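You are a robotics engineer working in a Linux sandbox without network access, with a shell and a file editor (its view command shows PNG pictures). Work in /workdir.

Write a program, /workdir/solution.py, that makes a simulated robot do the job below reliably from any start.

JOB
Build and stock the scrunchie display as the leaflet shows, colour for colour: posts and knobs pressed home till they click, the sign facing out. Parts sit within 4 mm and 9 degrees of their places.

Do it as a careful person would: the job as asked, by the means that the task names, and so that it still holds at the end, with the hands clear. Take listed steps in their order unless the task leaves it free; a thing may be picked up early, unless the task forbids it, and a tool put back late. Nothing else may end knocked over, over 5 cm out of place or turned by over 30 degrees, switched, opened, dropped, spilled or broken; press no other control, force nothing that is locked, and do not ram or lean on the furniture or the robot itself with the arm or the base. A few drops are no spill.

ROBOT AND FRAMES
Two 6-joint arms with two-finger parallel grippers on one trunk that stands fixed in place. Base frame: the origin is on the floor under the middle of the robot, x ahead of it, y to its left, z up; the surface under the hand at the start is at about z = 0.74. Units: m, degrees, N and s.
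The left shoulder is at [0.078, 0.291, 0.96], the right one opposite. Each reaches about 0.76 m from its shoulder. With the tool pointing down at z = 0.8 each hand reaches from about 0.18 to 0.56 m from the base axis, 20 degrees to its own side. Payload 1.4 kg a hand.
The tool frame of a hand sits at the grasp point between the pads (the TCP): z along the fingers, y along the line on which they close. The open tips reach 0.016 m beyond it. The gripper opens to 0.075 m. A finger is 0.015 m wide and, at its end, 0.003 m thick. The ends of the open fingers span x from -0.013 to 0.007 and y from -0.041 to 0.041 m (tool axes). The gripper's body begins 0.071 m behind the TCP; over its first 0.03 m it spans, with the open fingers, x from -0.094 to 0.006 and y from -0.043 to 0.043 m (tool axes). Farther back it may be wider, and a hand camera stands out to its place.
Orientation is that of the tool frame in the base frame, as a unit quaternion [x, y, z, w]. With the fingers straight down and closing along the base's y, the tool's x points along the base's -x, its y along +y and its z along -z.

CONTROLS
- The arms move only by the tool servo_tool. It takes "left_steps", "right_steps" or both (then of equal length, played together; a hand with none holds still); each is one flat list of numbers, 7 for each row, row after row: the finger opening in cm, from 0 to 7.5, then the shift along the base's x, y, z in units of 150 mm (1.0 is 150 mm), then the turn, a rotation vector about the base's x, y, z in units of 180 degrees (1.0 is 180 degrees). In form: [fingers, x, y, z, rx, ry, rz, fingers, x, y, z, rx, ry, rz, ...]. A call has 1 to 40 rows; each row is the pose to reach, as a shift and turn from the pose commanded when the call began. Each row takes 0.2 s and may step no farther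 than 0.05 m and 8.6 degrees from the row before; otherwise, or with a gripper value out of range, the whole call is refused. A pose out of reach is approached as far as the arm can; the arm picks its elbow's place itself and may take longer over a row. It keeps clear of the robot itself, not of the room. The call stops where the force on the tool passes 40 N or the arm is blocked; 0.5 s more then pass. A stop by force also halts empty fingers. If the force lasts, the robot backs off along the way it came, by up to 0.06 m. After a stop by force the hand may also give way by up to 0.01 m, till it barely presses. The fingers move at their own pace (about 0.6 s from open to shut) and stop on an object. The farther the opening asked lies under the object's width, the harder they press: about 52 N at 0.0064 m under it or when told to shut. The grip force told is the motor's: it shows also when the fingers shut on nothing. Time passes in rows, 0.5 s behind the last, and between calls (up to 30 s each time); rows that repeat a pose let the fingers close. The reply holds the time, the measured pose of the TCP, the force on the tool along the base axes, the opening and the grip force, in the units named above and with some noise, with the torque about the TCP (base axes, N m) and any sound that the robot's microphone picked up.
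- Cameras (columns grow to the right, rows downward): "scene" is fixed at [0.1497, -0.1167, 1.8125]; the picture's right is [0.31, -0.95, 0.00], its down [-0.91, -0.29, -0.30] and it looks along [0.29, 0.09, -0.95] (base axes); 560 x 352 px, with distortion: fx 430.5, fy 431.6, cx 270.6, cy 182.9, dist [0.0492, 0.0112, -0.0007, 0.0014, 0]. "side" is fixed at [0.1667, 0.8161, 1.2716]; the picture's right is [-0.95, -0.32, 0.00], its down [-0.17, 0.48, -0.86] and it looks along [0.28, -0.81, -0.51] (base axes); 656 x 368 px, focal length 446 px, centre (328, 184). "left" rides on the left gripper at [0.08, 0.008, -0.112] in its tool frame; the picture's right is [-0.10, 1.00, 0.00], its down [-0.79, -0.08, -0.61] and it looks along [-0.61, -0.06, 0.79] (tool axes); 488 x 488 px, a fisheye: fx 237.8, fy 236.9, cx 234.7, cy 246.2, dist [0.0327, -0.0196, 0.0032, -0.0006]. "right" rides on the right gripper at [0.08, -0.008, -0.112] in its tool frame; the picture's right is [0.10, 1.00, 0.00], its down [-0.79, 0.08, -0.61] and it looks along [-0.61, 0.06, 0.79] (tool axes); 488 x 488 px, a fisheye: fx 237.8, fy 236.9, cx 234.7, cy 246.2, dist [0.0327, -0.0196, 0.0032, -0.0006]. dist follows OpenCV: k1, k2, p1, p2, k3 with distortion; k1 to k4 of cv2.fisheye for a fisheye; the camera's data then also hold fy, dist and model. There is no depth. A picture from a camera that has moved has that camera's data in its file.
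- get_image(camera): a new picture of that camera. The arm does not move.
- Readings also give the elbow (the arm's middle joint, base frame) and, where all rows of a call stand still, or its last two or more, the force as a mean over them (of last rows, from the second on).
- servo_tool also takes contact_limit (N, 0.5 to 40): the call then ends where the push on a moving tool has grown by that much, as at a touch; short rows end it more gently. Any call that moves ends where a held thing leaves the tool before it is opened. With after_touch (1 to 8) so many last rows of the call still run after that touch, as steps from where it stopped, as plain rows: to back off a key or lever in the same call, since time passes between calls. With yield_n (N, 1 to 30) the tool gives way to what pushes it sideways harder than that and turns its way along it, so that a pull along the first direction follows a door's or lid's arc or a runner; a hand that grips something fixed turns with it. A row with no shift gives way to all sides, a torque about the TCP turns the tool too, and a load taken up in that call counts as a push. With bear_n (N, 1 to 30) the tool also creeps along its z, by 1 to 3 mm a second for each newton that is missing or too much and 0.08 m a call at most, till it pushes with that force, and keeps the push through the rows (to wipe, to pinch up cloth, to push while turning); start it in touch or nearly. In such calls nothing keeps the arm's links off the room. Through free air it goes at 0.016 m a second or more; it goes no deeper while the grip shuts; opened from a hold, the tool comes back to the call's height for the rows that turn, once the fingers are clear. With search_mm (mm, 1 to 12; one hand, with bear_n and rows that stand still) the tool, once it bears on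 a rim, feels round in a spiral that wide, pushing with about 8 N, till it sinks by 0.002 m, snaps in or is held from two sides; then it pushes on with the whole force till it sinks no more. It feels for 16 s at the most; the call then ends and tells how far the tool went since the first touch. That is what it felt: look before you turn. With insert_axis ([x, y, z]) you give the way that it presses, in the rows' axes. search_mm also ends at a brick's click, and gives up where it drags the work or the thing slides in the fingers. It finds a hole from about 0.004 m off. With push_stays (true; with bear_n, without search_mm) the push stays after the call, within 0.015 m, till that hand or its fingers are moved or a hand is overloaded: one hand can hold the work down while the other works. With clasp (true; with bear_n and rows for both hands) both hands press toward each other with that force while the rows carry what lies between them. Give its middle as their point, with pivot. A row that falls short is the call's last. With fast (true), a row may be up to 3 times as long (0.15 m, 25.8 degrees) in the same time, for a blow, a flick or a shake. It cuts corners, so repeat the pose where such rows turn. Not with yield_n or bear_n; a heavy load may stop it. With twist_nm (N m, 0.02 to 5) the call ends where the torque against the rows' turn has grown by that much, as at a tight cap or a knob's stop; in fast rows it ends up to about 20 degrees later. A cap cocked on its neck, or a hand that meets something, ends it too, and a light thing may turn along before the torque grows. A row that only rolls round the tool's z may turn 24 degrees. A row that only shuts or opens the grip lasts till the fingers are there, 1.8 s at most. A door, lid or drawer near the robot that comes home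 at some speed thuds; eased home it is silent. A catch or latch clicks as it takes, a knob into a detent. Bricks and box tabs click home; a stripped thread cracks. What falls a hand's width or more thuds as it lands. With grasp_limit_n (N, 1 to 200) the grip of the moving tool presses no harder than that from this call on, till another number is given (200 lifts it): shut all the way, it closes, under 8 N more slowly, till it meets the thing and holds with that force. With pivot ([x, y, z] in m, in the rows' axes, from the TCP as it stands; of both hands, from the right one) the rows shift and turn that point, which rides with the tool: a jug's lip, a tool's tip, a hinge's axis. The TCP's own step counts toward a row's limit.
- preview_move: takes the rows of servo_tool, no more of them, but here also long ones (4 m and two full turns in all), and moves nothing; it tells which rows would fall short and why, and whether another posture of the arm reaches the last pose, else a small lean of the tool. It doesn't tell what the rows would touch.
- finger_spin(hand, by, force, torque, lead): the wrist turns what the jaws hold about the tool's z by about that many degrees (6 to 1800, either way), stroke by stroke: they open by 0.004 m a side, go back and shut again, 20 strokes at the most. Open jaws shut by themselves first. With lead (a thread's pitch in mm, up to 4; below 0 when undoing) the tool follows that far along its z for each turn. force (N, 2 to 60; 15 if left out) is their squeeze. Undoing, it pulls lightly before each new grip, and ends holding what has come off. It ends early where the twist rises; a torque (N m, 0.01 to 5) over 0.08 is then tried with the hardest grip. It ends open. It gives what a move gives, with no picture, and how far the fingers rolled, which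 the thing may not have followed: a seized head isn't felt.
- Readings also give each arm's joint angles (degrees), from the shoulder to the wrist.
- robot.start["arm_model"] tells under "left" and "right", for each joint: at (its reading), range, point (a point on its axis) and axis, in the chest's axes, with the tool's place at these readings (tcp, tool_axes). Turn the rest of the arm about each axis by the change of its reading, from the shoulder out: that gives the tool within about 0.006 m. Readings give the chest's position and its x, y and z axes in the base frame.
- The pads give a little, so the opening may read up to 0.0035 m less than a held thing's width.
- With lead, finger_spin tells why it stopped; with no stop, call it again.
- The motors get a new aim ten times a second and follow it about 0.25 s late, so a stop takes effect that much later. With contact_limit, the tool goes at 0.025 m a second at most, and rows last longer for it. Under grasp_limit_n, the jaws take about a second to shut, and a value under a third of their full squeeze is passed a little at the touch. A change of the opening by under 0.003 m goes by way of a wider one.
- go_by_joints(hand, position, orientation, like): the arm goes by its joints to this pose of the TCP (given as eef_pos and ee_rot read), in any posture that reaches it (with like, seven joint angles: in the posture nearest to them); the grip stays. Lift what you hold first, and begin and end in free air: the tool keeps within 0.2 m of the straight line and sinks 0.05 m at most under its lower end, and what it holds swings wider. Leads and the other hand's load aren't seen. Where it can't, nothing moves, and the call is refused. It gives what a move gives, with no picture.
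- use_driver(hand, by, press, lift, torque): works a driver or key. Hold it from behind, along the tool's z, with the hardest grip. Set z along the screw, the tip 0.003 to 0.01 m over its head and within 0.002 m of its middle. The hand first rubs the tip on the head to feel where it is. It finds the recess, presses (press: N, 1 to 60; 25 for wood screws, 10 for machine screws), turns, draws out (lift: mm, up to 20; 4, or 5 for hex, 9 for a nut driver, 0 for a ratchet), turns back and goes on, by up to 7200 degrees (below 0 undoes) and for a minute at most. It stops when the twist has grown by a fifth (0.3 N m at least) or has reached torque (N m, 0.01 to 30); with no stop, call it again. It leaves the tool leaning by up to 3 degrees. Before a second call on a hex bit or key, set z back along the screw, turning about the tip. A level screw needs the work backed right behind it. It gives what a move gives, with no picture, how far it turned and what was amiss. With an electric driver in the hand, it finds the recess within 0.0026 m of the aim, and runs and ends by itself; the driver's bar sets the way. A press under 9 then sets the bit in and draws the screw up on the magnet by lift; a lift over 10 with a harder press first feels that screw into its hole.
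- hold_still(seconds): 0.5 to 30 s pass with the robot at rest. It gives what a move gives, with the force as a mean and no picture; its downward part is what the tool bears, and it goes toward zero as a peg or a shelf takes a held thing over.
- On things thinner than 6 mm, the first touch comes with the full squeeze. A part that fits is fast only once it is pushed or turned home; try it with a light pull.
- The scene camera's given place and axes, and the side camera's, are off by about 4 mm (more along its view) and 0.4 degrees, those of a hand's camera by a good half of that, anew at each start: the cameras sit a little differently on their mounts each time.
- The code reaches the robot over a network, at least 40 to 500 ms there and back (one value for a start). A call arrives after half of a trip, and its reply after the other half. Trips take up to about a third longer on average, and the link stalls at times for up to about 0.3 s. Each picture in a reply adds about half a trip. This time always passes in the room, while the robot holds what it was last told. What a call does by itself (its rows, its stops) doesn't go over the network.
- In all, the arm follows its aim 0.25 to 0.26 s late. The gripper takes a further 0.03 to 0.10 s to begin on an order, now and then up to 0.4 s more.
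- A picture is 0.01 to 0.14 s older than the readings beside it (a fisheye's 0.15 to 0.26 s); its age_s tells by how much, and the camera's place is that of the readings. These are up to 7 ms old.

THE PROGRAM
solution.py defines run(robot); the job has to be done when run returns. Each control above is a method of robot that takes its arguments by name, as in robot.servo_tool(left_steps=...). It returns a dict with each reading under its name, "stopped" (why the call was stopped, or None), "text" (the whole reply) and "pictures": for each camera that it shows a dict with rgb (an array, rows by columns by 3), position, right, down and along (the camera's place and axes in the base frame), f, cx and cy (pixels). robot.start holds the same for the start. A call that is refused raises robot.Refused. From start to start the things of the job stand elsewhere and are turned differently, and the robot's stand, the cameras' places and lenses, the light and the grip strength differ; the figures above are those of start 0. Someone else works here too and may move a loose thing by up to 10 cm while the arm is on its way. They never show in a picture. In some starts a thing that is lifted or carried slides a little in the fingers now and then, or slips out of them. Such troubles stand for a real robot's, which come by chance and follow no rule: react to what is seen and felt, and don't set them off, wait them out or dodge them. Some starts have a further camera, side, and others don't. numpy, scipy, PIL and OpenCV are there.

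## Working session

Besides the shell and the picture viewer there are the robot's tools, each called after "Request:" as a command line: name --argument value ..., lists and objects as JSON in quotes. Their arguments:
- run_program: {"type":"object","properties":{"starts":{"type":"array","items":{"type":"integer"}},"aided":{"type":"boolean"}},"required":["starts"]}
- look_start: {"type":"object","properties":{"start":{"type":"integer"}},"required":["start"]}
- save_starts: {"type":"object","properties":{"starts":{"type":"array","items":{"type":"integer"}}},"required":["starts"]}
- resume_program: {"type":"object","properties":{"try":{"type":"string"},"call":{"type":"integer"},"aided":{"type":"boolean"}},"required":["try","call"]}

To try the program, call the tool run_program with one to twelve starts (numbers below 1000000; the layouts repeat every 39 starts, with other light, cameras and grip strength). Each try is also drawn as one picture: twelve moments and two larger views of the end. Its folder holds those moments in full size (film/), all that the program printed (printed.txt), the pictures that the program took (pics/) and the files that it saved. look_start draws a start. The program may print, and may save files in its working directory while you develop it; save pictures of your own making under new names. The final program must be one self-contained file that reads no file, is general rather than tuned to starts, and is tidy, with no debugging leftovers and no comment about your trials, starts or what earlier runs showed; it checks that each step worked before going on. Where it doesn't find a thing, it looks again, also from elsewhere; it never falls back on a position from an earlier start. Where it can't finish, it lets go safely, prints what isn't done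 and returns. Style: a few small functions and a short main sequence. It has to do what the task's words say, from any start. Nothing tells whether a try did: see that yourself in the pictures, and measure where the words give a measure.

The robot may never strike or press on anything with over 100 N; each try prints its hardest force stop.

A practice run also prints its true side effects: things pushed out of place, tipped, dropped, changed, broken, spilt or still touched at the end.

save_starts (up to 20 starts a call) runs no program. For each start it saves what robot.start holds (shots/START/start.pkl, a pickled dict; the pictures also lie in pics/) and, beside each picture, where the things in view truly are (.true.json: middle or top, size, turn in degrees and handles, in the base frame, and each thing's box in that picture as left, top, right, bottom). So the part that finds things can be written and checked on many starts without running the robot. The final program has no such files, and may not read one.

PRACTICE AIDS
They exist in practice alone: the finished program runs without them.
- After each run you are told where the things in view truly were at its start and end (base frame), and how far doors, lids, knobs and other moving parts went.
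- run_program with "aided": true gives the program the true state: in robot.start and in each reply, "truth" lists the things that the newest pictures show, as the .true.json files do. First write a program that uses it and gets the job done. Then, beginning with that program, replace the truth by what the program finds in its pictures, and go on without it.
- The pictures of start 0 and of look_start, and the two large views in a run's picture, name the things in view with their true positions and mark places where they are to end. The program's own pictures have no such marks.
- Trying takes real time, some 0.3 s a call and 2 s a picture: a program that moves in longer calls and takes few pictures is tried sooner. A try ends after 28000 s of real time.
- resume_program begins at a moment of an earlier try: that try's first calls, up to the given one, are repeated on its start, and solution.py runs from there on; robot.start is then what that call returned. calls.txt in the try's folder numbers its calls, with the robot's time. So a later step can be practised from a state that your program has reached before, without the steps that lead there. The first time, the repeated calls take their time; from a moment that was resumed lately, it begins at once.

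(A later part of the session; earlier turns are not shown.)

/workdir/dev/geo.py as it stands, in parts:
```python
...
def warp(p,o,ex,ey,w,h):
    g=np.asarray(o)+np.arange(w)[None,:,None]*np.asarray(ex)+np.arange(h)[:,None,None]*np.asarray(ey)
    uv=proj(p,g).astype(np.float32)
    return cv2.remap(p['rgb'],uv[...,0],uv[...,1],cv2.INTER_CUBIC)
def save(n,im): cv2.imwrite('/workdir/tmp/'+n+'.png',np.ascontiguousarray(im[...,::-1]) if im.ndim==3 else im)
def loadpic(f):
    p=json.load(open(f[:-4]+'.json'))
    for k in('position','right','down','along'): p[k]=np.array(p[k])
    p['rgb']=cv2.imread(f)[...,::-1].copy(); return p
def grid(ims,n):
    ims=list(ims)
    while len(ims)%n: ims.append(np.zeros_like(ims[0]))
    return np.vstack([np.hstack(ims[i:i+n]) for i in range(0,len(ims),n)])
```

View /workdir/tmp/m0.png

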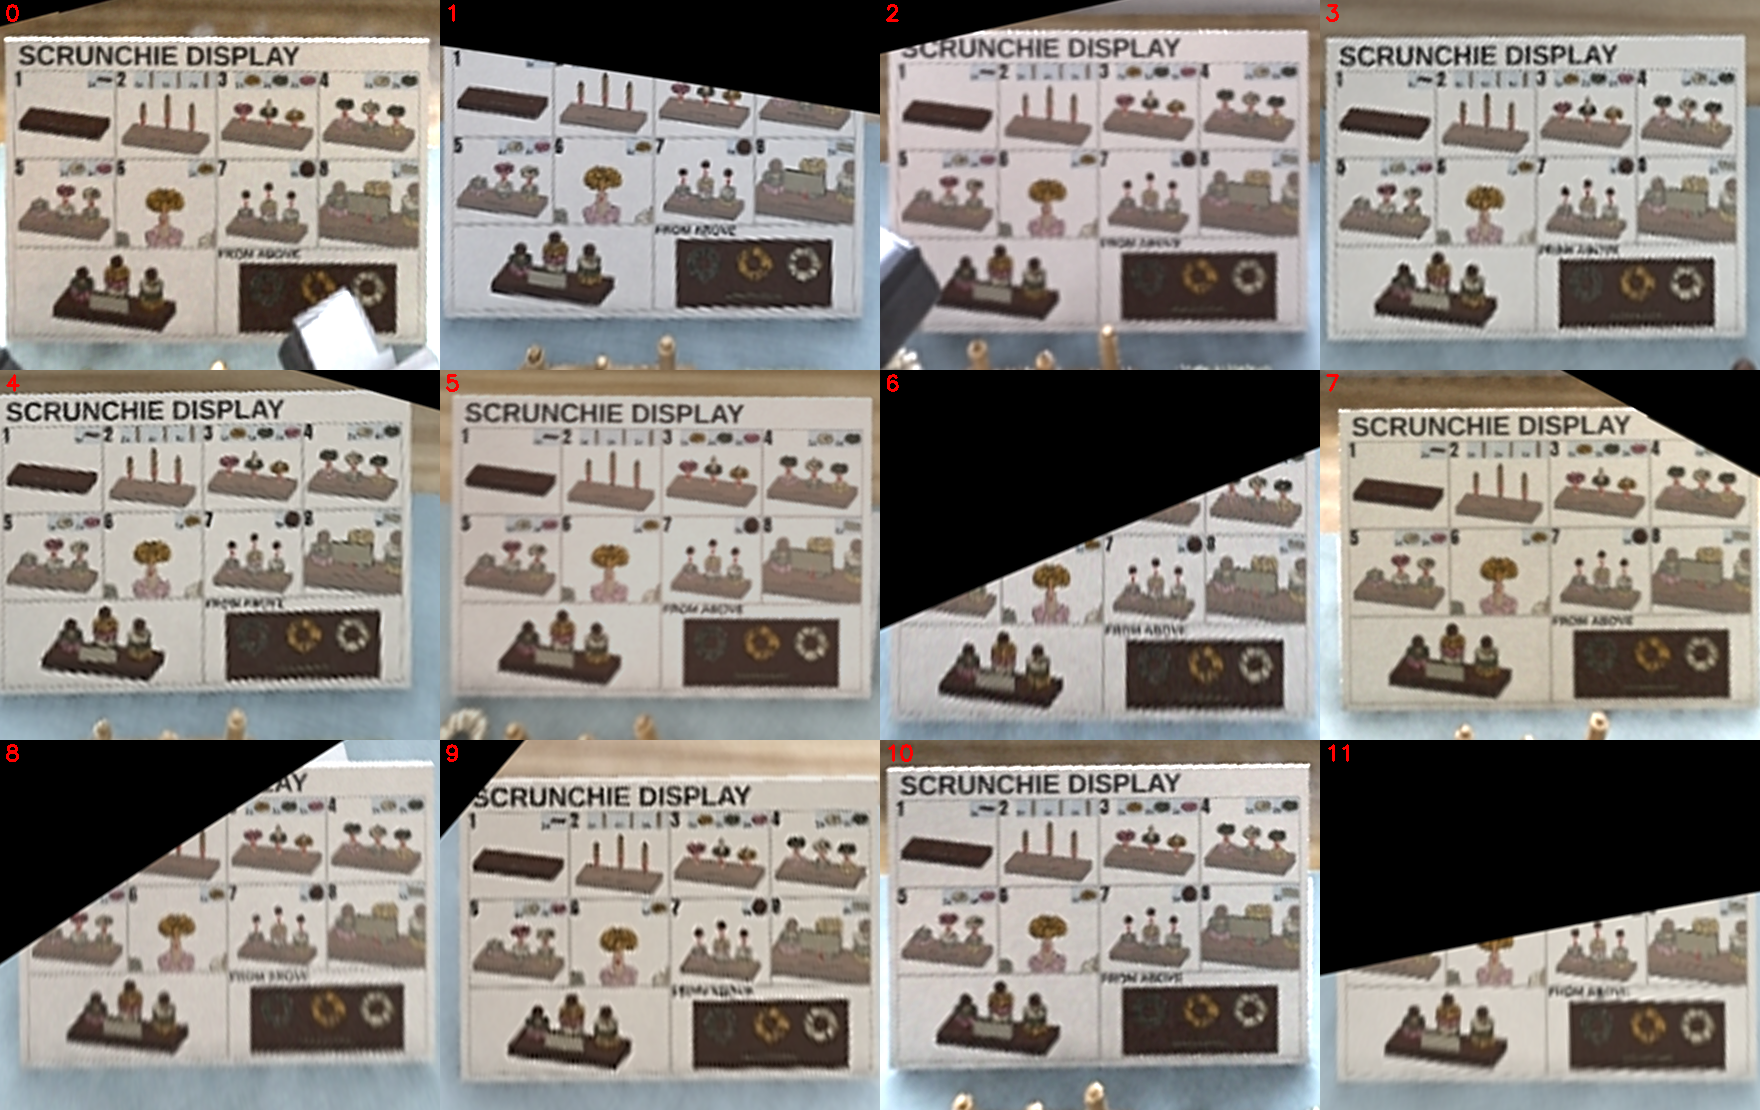

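View /workdir/tmp/m2.png

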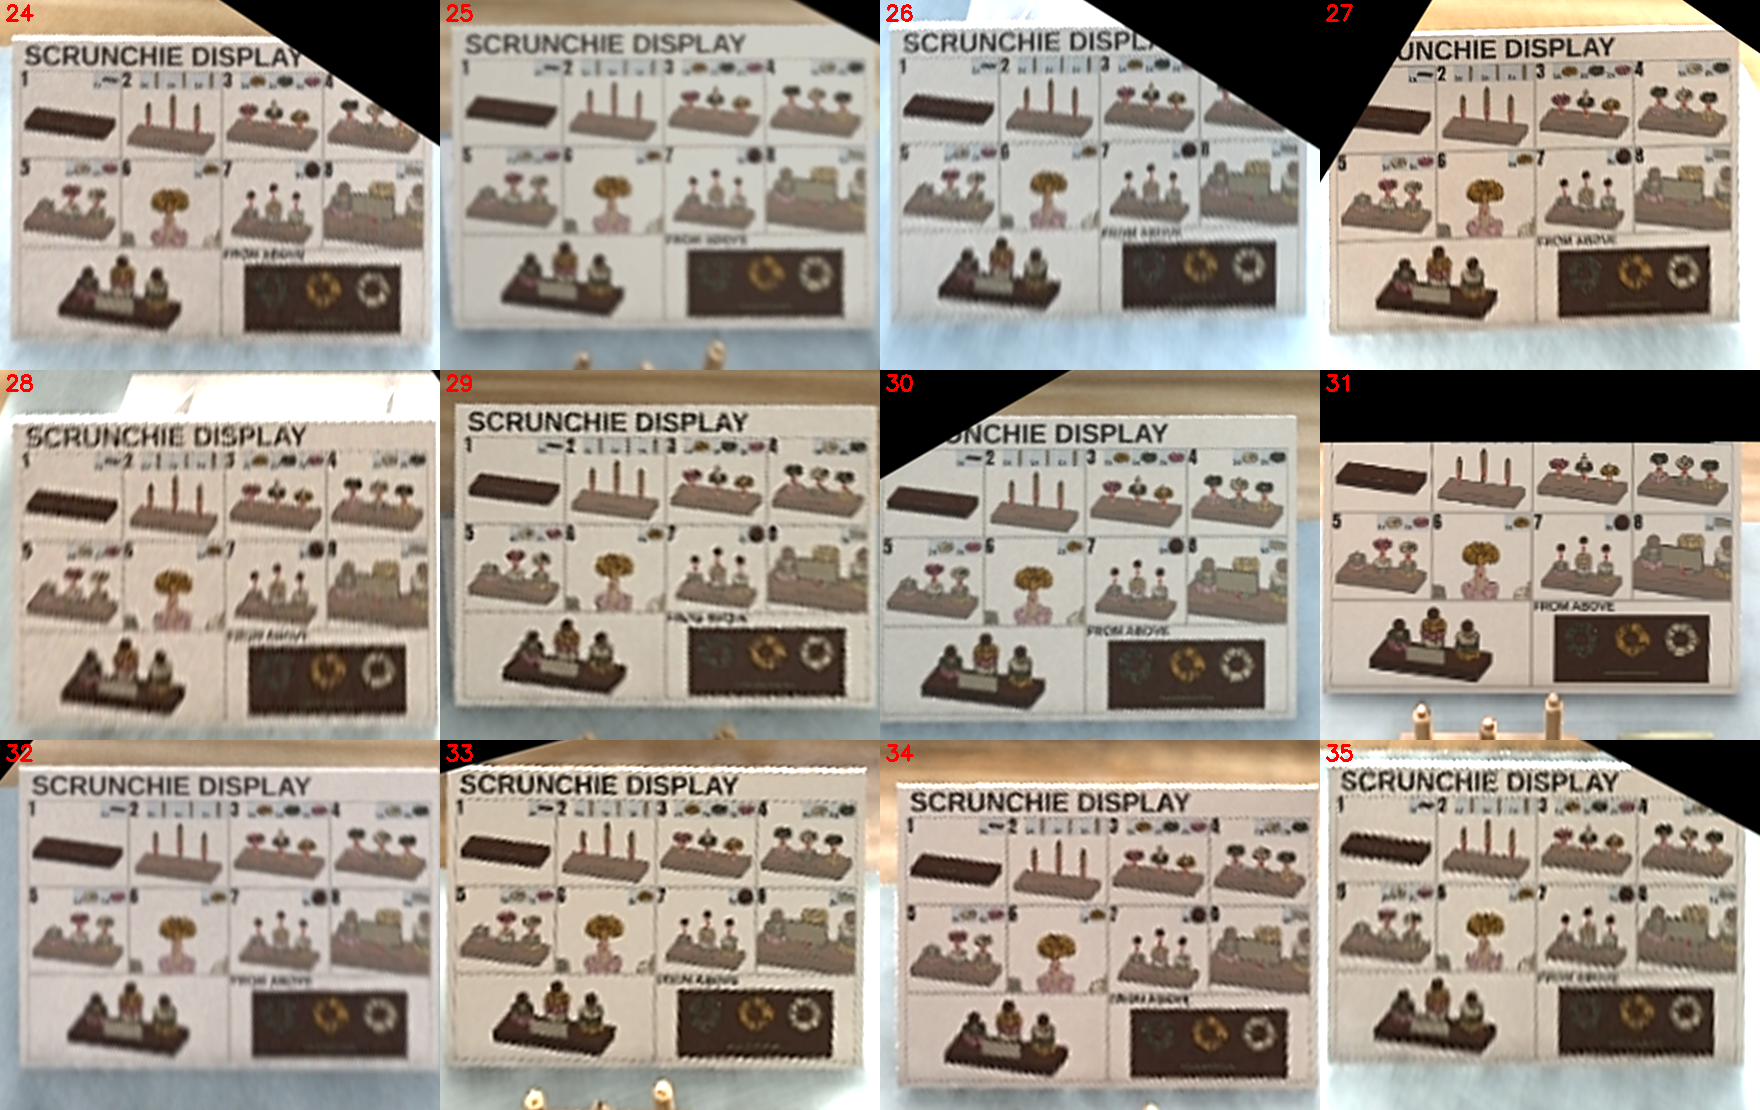

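```bash
cd /workdir; cat > solution.py <<'E'
import numpy as np, pickle, os, sys, time
from scipy.spatial.transform import Rotation as Rot
LOG=[]
def tool(yaw, tilt=0, roll=0):
    return (Rot.from_euler('z',yaw,degrees=True)*Rot.from_euler('y',180-tilt,degrees=True)*Rot.from_euler('z',roll,degrees=True))
class B:
    def __init__(s,robot): s.r=robot; s.last=robot.start; s.w={'left':7.5,'right':7.5}
    def call(s,name,**k):
        t=time.time(); o=getattr(s.r,name)(**k)
        LOG.append((name,k,{a:(b if a!='pictures' else {c:{x:y for x,y in p.items() if x!='rgb'} for c,p in b.items()}) for a,b in o.items()}))
        if 'left_eef_pos' in o: s.last=o
        print(name,'real',round(time.time()-t,2),list(o.get('pictures',{})),o.get('stopped'))
        return o
    def pose(s,h): return np.array(s.last[h+'_eef_pos']),Rot.from_quat(s.last[h+'_ee_rot'])
    def move(s,h,p,R,**k):
        p0,R0=s.pose(h); d=np.array(p)-p0; rv=(R*R0.inv()).as_rotvec()
        n=int(max(2,np.ceil(np.linalg.norm(d)/0.03),np.ceil(np.degrees(np.linalg.norm(rv))/6)))
        rows=[]
        for f in list(np.arange(1,n+1)/n)+[1,1]: rows+=[s.w[h],*(d*f/0.15),*(rv*f/np.pi)]
        o=s.call('servo_tool',**{h+'_steps':[float(x) for x in rows]},**k)
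        p1,R1=s.pose(h); print('  err',np.round((p1-p)*1000,1),np.round(np.degrees((R1*R.inv()).as_rotvec()),2),o[h+'_ft_force'],o[h+'_joint angles'])
        return o
def run(robot):
    print(os.getcwd(),os.path.exists('/workdir/dev'),sys.version,[a for a in dir(robot) if a[0]!='_'])
    b=B(robot)
    o=b.move('right',[0.25,-0.42,0.98],tool(-20)); print(o['text'],o.keys())
    o=b.call('get_image',camera='left'); print(o['text'],o.keys())
    for p,R in [([0.36,0.10,0.92],tool(-20)),([0.42,0.05,0.88],tool(-30)),([0.42,0.05,0.88],tool(0)),([0.5,0.07,0.90],tool(-20,20)),([0.54,0.07,0.89],tool(-25,30)),([0.58,0.07,0.96],tool(-25,50)),([0.4,0.25,0.85],tool(0)),([0.3,0.3,0.85],tool(0)),([0.35,-0.1,0.86],tool(-50))]:
        b.move('left',p,R)
        b.call('get_image',camera='left')
    print(b.call('preview_move',left_steps=[7.5,2.5,0,0,0,0,0])['text'])
    pickle.dump(LOG,open('log.pkl','wb'))
E
```

```text
(no output)
```

Request:
run_program --starts '[28]' --aided true

```text
start 28: the program ran to its end; ended at 29 s after 21 calls; force stops 0; side effects: none; picture: runs/004_start28/film.png
truly, at the start (base frame, m): display plinth middle [0.422, 0.03, 0.766], turned -90.0 degrees; pink sample scrunchie middle [0.318, 0.401, 0.758], turned 11.0 degrees; green sample scrunchie middle [0.408, -0.154, 0.762], turned -140.0 degrees; green sample scrunchie middle [0.436, 0.308, 0.762], turned -10.0 degrees; cream sample scrunchie middle [0.431, -0.242, 0.762], turned 57.0 degrees; pink sample scrunchie middle [0.539, 0.232, 0.762], turned 138.0 degrees; gold sample scrunchie middle [0.323, -0.189, 0.762], turned -79.0 degrees; gold sample scrunchie middle [0.452, 0.209, 0.762], turned 83.0 degrees; green sample scrunchie middle [0.571, -0.279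, 0.762], turned 26.0 degrees; cream sample scrunchie middle [0.313, 0.099, 0.762], turned -44.0 degrees; name sign middle [0.567, -0.095, 0.778], turned -90.0 degrees; short post middle [0.567, 0.07, 0.79], turned -90.0 degrees; post knob middle [0.469, -0.314, 0.764], turned -83.0 degrees; tall post middle [0.567, 0.01, 0.81], turned -90.0 degrees; post knob middle [0.363, -0.371, 0.752], turned 16.0 degrees; medium post middle [0.567, 0.13, 0.8], turned -90.0 degrees
truly, at the end (base frame, m): display plinth middle [0.422, 0.03, 0.766], turned -90.0 degrees; pink sample scrunchie middle [0.318, 0.401, 0.758], turned 11.0 degrees; green sample scrunchie middle [0.408, -0.154, 0.762], turned -140.0 degrees; green sample scrunchie middle [0.436, 0.308, 0.762], turned -10.0 degrees; cream sample scrunchie middle [0.431, -0.242, 0.762], turned 57.0 degrees; pink sample scrunchie middle [0.539, 0.232, 0.762], turned 138.0 degrees; gold sample scrunchie middle [0.323, -0.189, 0.762], turned -79.0 degrees; gold sample scrunchie middle [0.452, 0.209, 0.762], turned 83.0 degrees; green sample scrunchie middle [0.571, -0.279, 0.762], turned 26.0 degrees; cream sample scrunchie middle [0.313, 0.099, 0.762], turned -44.0 degrees; name sign middle [0.567, -0.095, 0.778], turned -90.0 degrees; short post middle [0.567, 0.07, 0.79], turned -90.0 degrees; post knob middle [0.469, -0.314, 0.764], turned -83.0 degrees; tall post middle [0.567, 0.01, 0.81], turned -90.0 degrees; post knob middle [0.363, -0.371, 0.752], turned 16.0 degrees; medium post middle [0.567, 0.13, 0.8], turned -90.0 degrees
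_joint angles: [-30.3, -1.3, 0.0, 106.0, 75.4, 89.9, -10.5]
right_elbow: [0.0719, -0.3071, 1.2241]
right joints allow a turn about the tool's z of: [140.0, -110.0]
chest position: [-0.0, -0.0001, 0.9599]
chest axes: [[1.0, 0.0, 0.0], [0.0, 1.0, 0.0], [0.0, 0.0, 1.0]] dict_keys(['stopped', 'text', 'time', 'left_eef_pos', 'left_ee_rot', 'left_ft_force', 'left_mean force', 'left_torque', 'left_width', 'left_finger_force', 'left_joint angles', 'left_elbow', 'right_eef_pos', 'right_ee_rot', 'right_ft_force', 'right_mean force', 'right_torque', 'right_width', 'right_finger_force', 'right_joint angles', 'right_elbow', "right joints allow a turn about the tool's z of", 'chest position', 'chest axes', 'truth', 'pictures'])
get_image real 1.55 ['left'] None
taken dict_keys(['stopped', 'text', 'taken', 'truth', 'pictures'])
servo_tool real 1.67 [] None
  err [-1.3  1.9  1.1] [0.13 0.09 0.42] [-1.9, 1.5, -1.0] [32.0, 29.7, 0.0, 80.4, 70.0, 90.0, 12.4]
get_image real 1.68 ['left'] None
servo_tool real 1.24 [] None
  err [ 2.2 -1.9  0.8] [-0.26 -0.52 -0.27] [-2.0, 3.1, -0.8] [34.4, 52.8, 0.0, 50.5, 76.1, 90.0, 4.2]
get_image real 1.43 ['left'] None
servo_tool real 1.46 [] None
  err [-1.9 -1.4 -4.7] [ 0.23  0.92 -0.46] [2.6, -1.3, -0.6] [32.0, 51.3, 0.0, 54.7, 74.8, 89.7, 31.5]
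get_image real 1.62 ['left'] None
servo_tool real 1.35 [] None
  err [ 0.1  0.7 -1.3] [-0.11  0.14  0.21] [4.9, -1.9, 1.3] [27.7, 44.1, 0.0, 61.8, 54.3, 92.5, 7.5]
get_image real 1.59 ['left'] None
servo_tool real 1.05 [] None
  err [ 1.3  0.7 -0.4] [ 0.18 -0.08  0.17] [1.5, -0.8, 0.1] [25.6, 43.3, 0.0, 67.9, 38.8, 90.6, 0.6]
get_image real 1.3 ['left'] None
servo_tool real 1.93 [] None
  err [-0.8 -0.4  1.2] [-0.33  0.25 -0.41] [1.2, -0.6, 0.5] [23.5, 32.7, 0.0, 78.5, 18.9, 88.3, -0.9]
get_image real 1.97 ['left'] None
servo_tool real 2.46 [] None
  err [ 3.  -1.7  5.4] [-0.34 -1.15 -0.34] [0.0, -0.3, 0.6] [7.6, 29.7, 0.0, 95.7, 53.4, 89.9, 7.2]
get_image real 1.52 ['left'] None
servo_tool real 1.53 [] None
  err [-1.8  1.5 -3. ] [0.23 1.03 0.34] [1.1, -0.2, 0.3] [-0.2, 11.3, 0.0, 124.1, 45.6, 90.2, 0.2]
get_image real 1.77 ['left'] None
servo_tool real 3.15 [] None
  err [-2.2 19.6 -3. ] [-0.8  -0.89  2.61] [3.8, -3.3, -1.0] [52.5, 70.8, 0.0, 21.3, 86.8, 90.2, 5.1]
get_image real 1.64 ['left'] None
preview_move real 0.6 [] None
left hand would fall short: row 1 (row 1: joint 4 at its end (1 is at the shoulder); short by 0.372 m and 0.0 degrees; no clear posture reaches the last pose from here)
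```

```bash
cd /workdir; ls -R runs/004_start28 | head -70; head -40 runs/004_start28/printed.txt; cat runs/004_start28/calls.txt | head; cd dev; python3 -c "
from geo import *
fs=sorted(glob.glob('../runs/004_start28/pics/*left.png'))
print(fs)
save('a',grid([loadpic(f)['rgb'] for f in fs[2:]],3))
"
```

```text
runs/004_start28:
calls.txt
film
film.png
log.pkl
pics
printed.txt
solution.py

runs/004_start28/film:
00_0s.png
01_0s.png
02_6s.png
03_6s.png
04_11s.png
05_11s.png
06_18s.png
07_18s.png
08_24s.png
09_24s.png
10_29s.png
11_29s.png

runs/004_start28/pics:
000_left.json
000_left.png
000_right.json
000_right.png
000_scene.json
000_scene.png
000_side.json
000_side.png
002_left.json
002_left.png
005_left.json
005_left.png
007_left.json
007_left.png
010_left.json
010_left.png
012_left.json
012_left.png
014_left.json
014_left.png
017_left.json
017_left.png
019_left.json
019_left.png
022_left.json
022_left.png
024_left.json
024_left.png
/workdir/runs/004_start28 True 3.13.15 (main, Aug  5 2026, 12:25:43) [GCC 15.3.0] ['Refused', 'start']
servo_tool real 1.77 [] None
  err [-1.9  0.9 -0.3] [ 0.11 -0.02  0.19] [-1.1, 1.0, -0.7] [-30.3, -1.3, 0.0, 106.0, 75.4, 89.9, -10.5]
time: 3.1
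left_eef_pos: [0.2922, 0.1611, 0.9789]
left_ee_rot: [-0.001, 1.0, -0.004, -0.002]
left_ft_force: [0.3, -0.4, 0.5]
left_mean force: [-0.03, 0.06, 0.0]
left_torque: [0.01, -0.03, -0.03]
left_width: 0.075
left_finger_force: 0.1
left_joint angles: [26.4, 8.0, 0.0, 96.3, 75.7, 89.5, 26.5]
left_elbow: [0.1109, 0.275, 1.2211]
right_eef_pos: [0.2481, -0.4191, 0.9797]
right_ee_rot: [0.172, 0.985, 0.001, 0.0]
right_ft_force: [-1.1, 1.0, -0.7]
right_mean force: [-1.96, 1.26, -1.69]
right_torque: [-0.02, 0.03, -0.05]
right_width: 0.075
right_finger_force: 0.0
right_joint angles: [-30.3, -1.3, 0.0, 106.0, 75.4, 89.9, -10.5]
right_elbow: [0.0719, -0.3071, 1.2241]
right joints allow a turn about the tool's z of: [140.0, -110.0]
chest position: [-0.0, -0.0001, 0.9599]
chest axes: [[1.0, 0.0, 0.0], [0.0, 1.0, 0.0], [0.0, 0.0, 1.0]] dict_keys(['stopped', 'text', 'time', 'left_eef_pos', 'left_ee_rot', 'left_ft_force', 'left_mean force', 'left_torque', 'left_width', 'left_finger_force', 'left_joint angles', 'left_elbow', 'right_eef_pos', 'right_ee_rot', 'right_ft_force', 'right_mean force', 'right_torque', 'right_width', 'right_finger_force', 'right_joint angles', 'right_elbow', "right joints allow a turn about the tool's z of", 'chest position', 'chest axes', 'truth', 'pictures'])
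get_image real 1.55 ['left'] None
taken dict_keys(['stopped', 'text', 'taken', 'truth', 'pictures'])
servo_tool real 1.67 [] None
  err [-1.3  1.9  1.1] [0.13 0.09 0.42] [-1.9, 1.5, -1.0] [32.0, 29.7, 0.0, 80.4, 70.0, 90.0, 12.4]
get_image real 1.68 ['left'] None
servo_tool real 1.24 [] None
  err [ 2.2 -1.9  0.8] [-0.26 -0.52 -0.27] [-2.0, 3.1, -0.8] [34.4, 52.8, 0.0, 50.5, 76.1, 90.0, 4.2]
get_image real 1.43 ['left'] None
servo_tool real 1.46 [] None
  err [-1.9 -1.4 -4.7] [ 0.23  0.92 -0.46] [2.6, -1.3, -0.6] [32.0, 51.3, 0.0, 54.7, 74.8, 89.7, 31.5]
get_image real 1.62 ['left'] None
servo_tool real 1.35 [] None
  err [ 0.1  0.7 -1.3] [-0.11  0.14  0.21] [4.9, -1.9, 1.3] [27.7, 44.1, 0.0, 61.8, 54.3, 92.5, 7.5]
get_image real 1.59 ['left'] None
servo_tool real 1.05 [] None
1 3.1 s servo_tool
2 3.4 s get_image
3 5.6 s servo_tool
4 6.0 s get_image
5 8.1 s servo_tool
6 8.4 s get_image
7 10.9 s servo_tool
8 11.3 s get_image
9 13.6 s servo_tool
10 13.9 s get_image
['../runs/004_start28/pics/000_left.png', '../runs/004_start28/pics/002_left.png', '../runs/004_start28/pics/005_left.png', '../runs/004_start28/pics/007_left.png', '../runs/004_start28/pics/010_left.png', '../runs/004_start28/pics/012_left.png', '../runs/004_start28/pics/014_left.png', '../runs/004_start28/pics/017_left.png', '../runs/004_start28/pics/019_left.png', '../runs/004_start28/pics/022_left.png', '../runs/004_start28/pics/024_left.png']
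```

View /workdir/tmp/a.png

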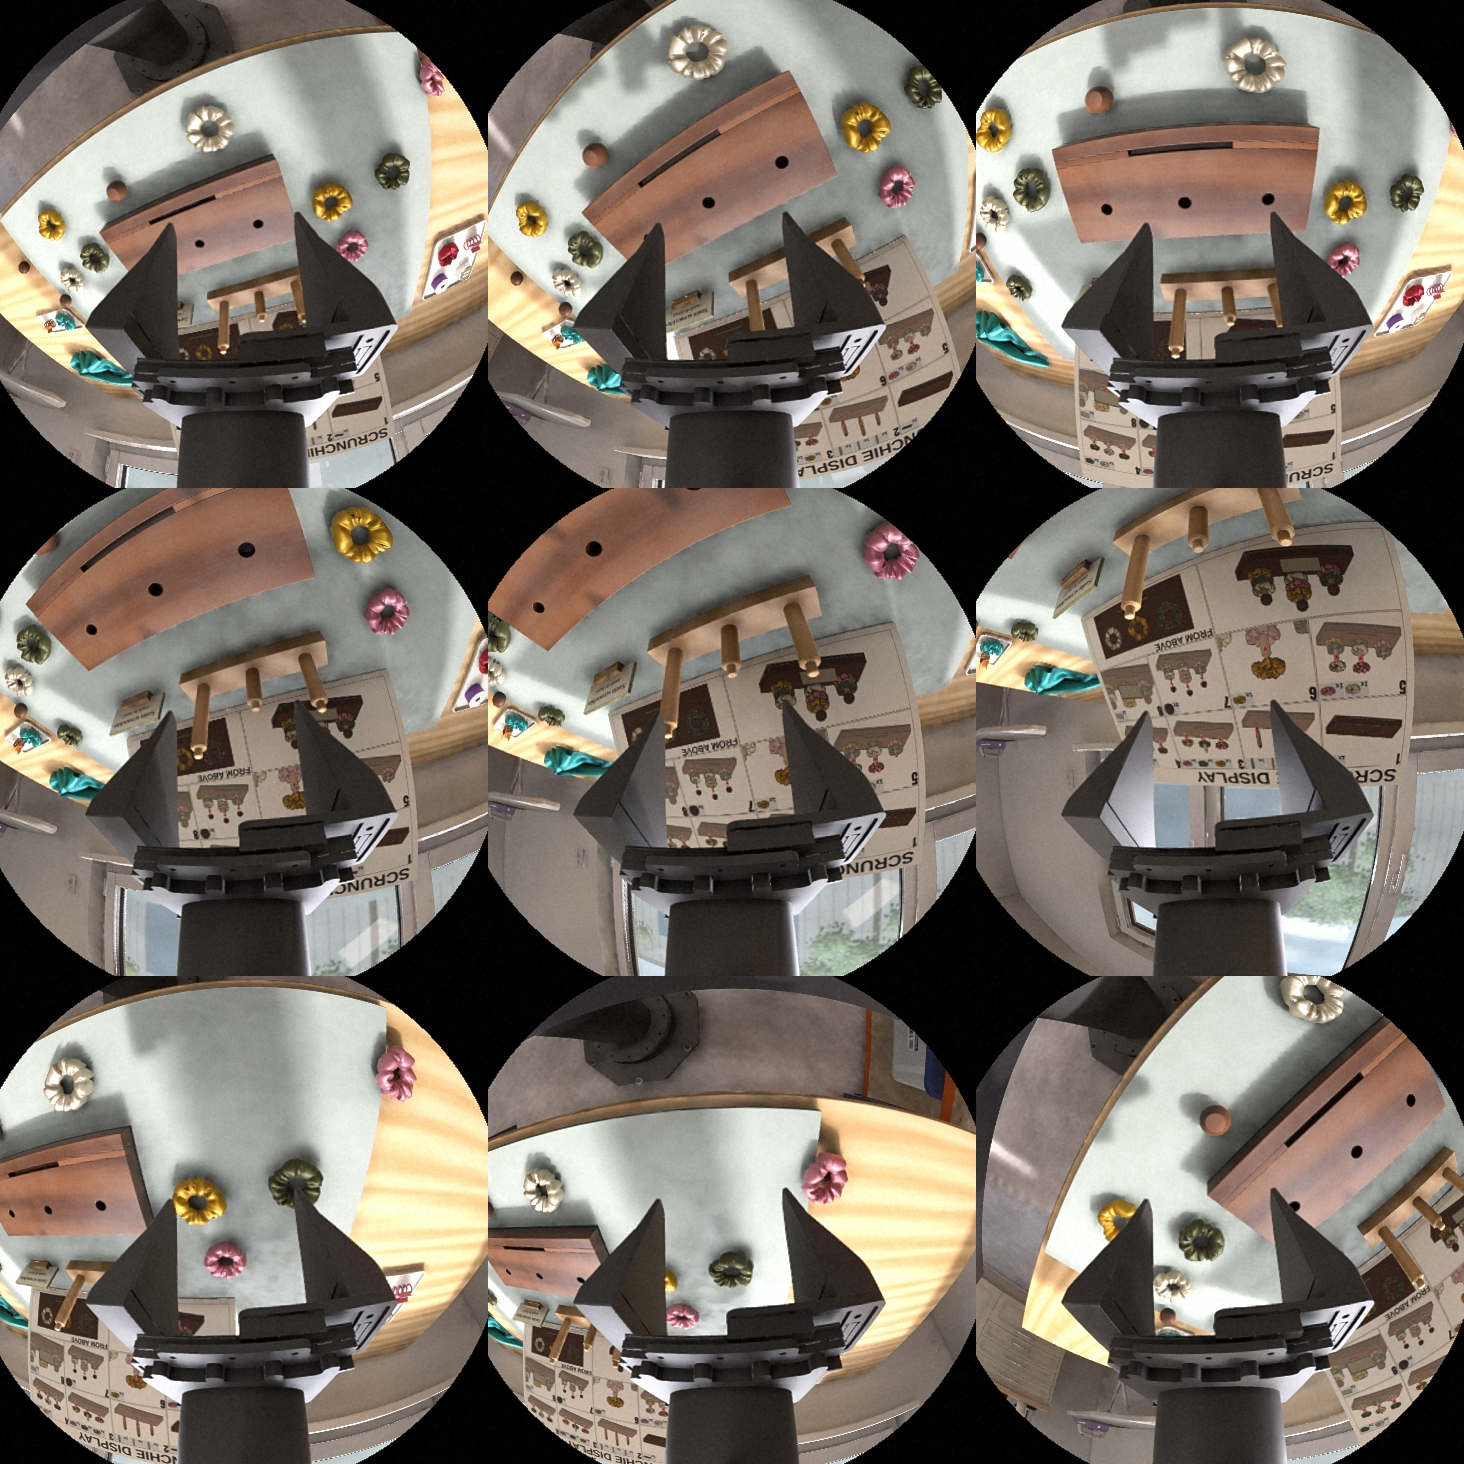

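View /workdir/runs/004_start28/film.png

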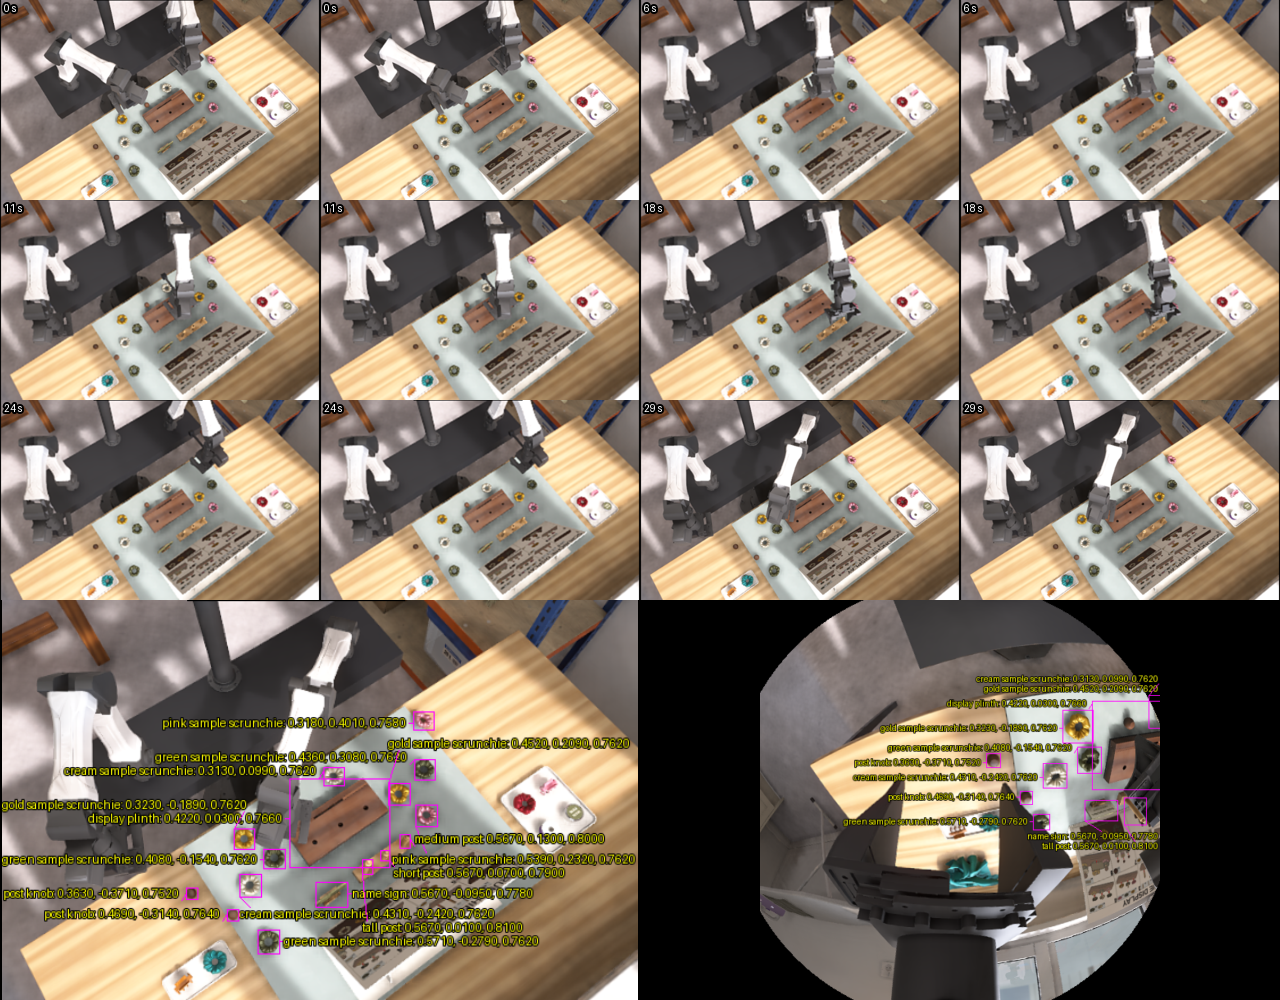

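```bash
cd /workdir/dev; python3 -c "
from geo import *
p=loadpic('../runs/004_start28/pics/017_left.png')
a=np.radians(30); up=np.array([np.sin(a),0,np.cos(a)])
o=np.array([0.567+0.06,0.07-0.04+0.23,0.755])+up*0.30
im=warp(p,o,np.array([0,-1,0])*0.0003,-up*0.0003,1550,1100)
save('a',np.clip(im*1.4,0,255).astype(np.uint8))
p=loadpic('../runs/004_start28/pics/014_left.png')
save('b',cv2.resize(p['rgb'][60:260,70:360][::-1,::-1],None,fx=5,fy=5,interpolation=cv2.INTER_CUBIC))
p=loadpic('../runs/004_start28/pics/010_left.png')
save('c',cv2.resize(p['rgb'][20:260,50:400][::-1,::-1],None,fx=4.5,fy=4.5,interpolation=cv2.INTER_CUBIC))
"

```

```text
(no output)
```

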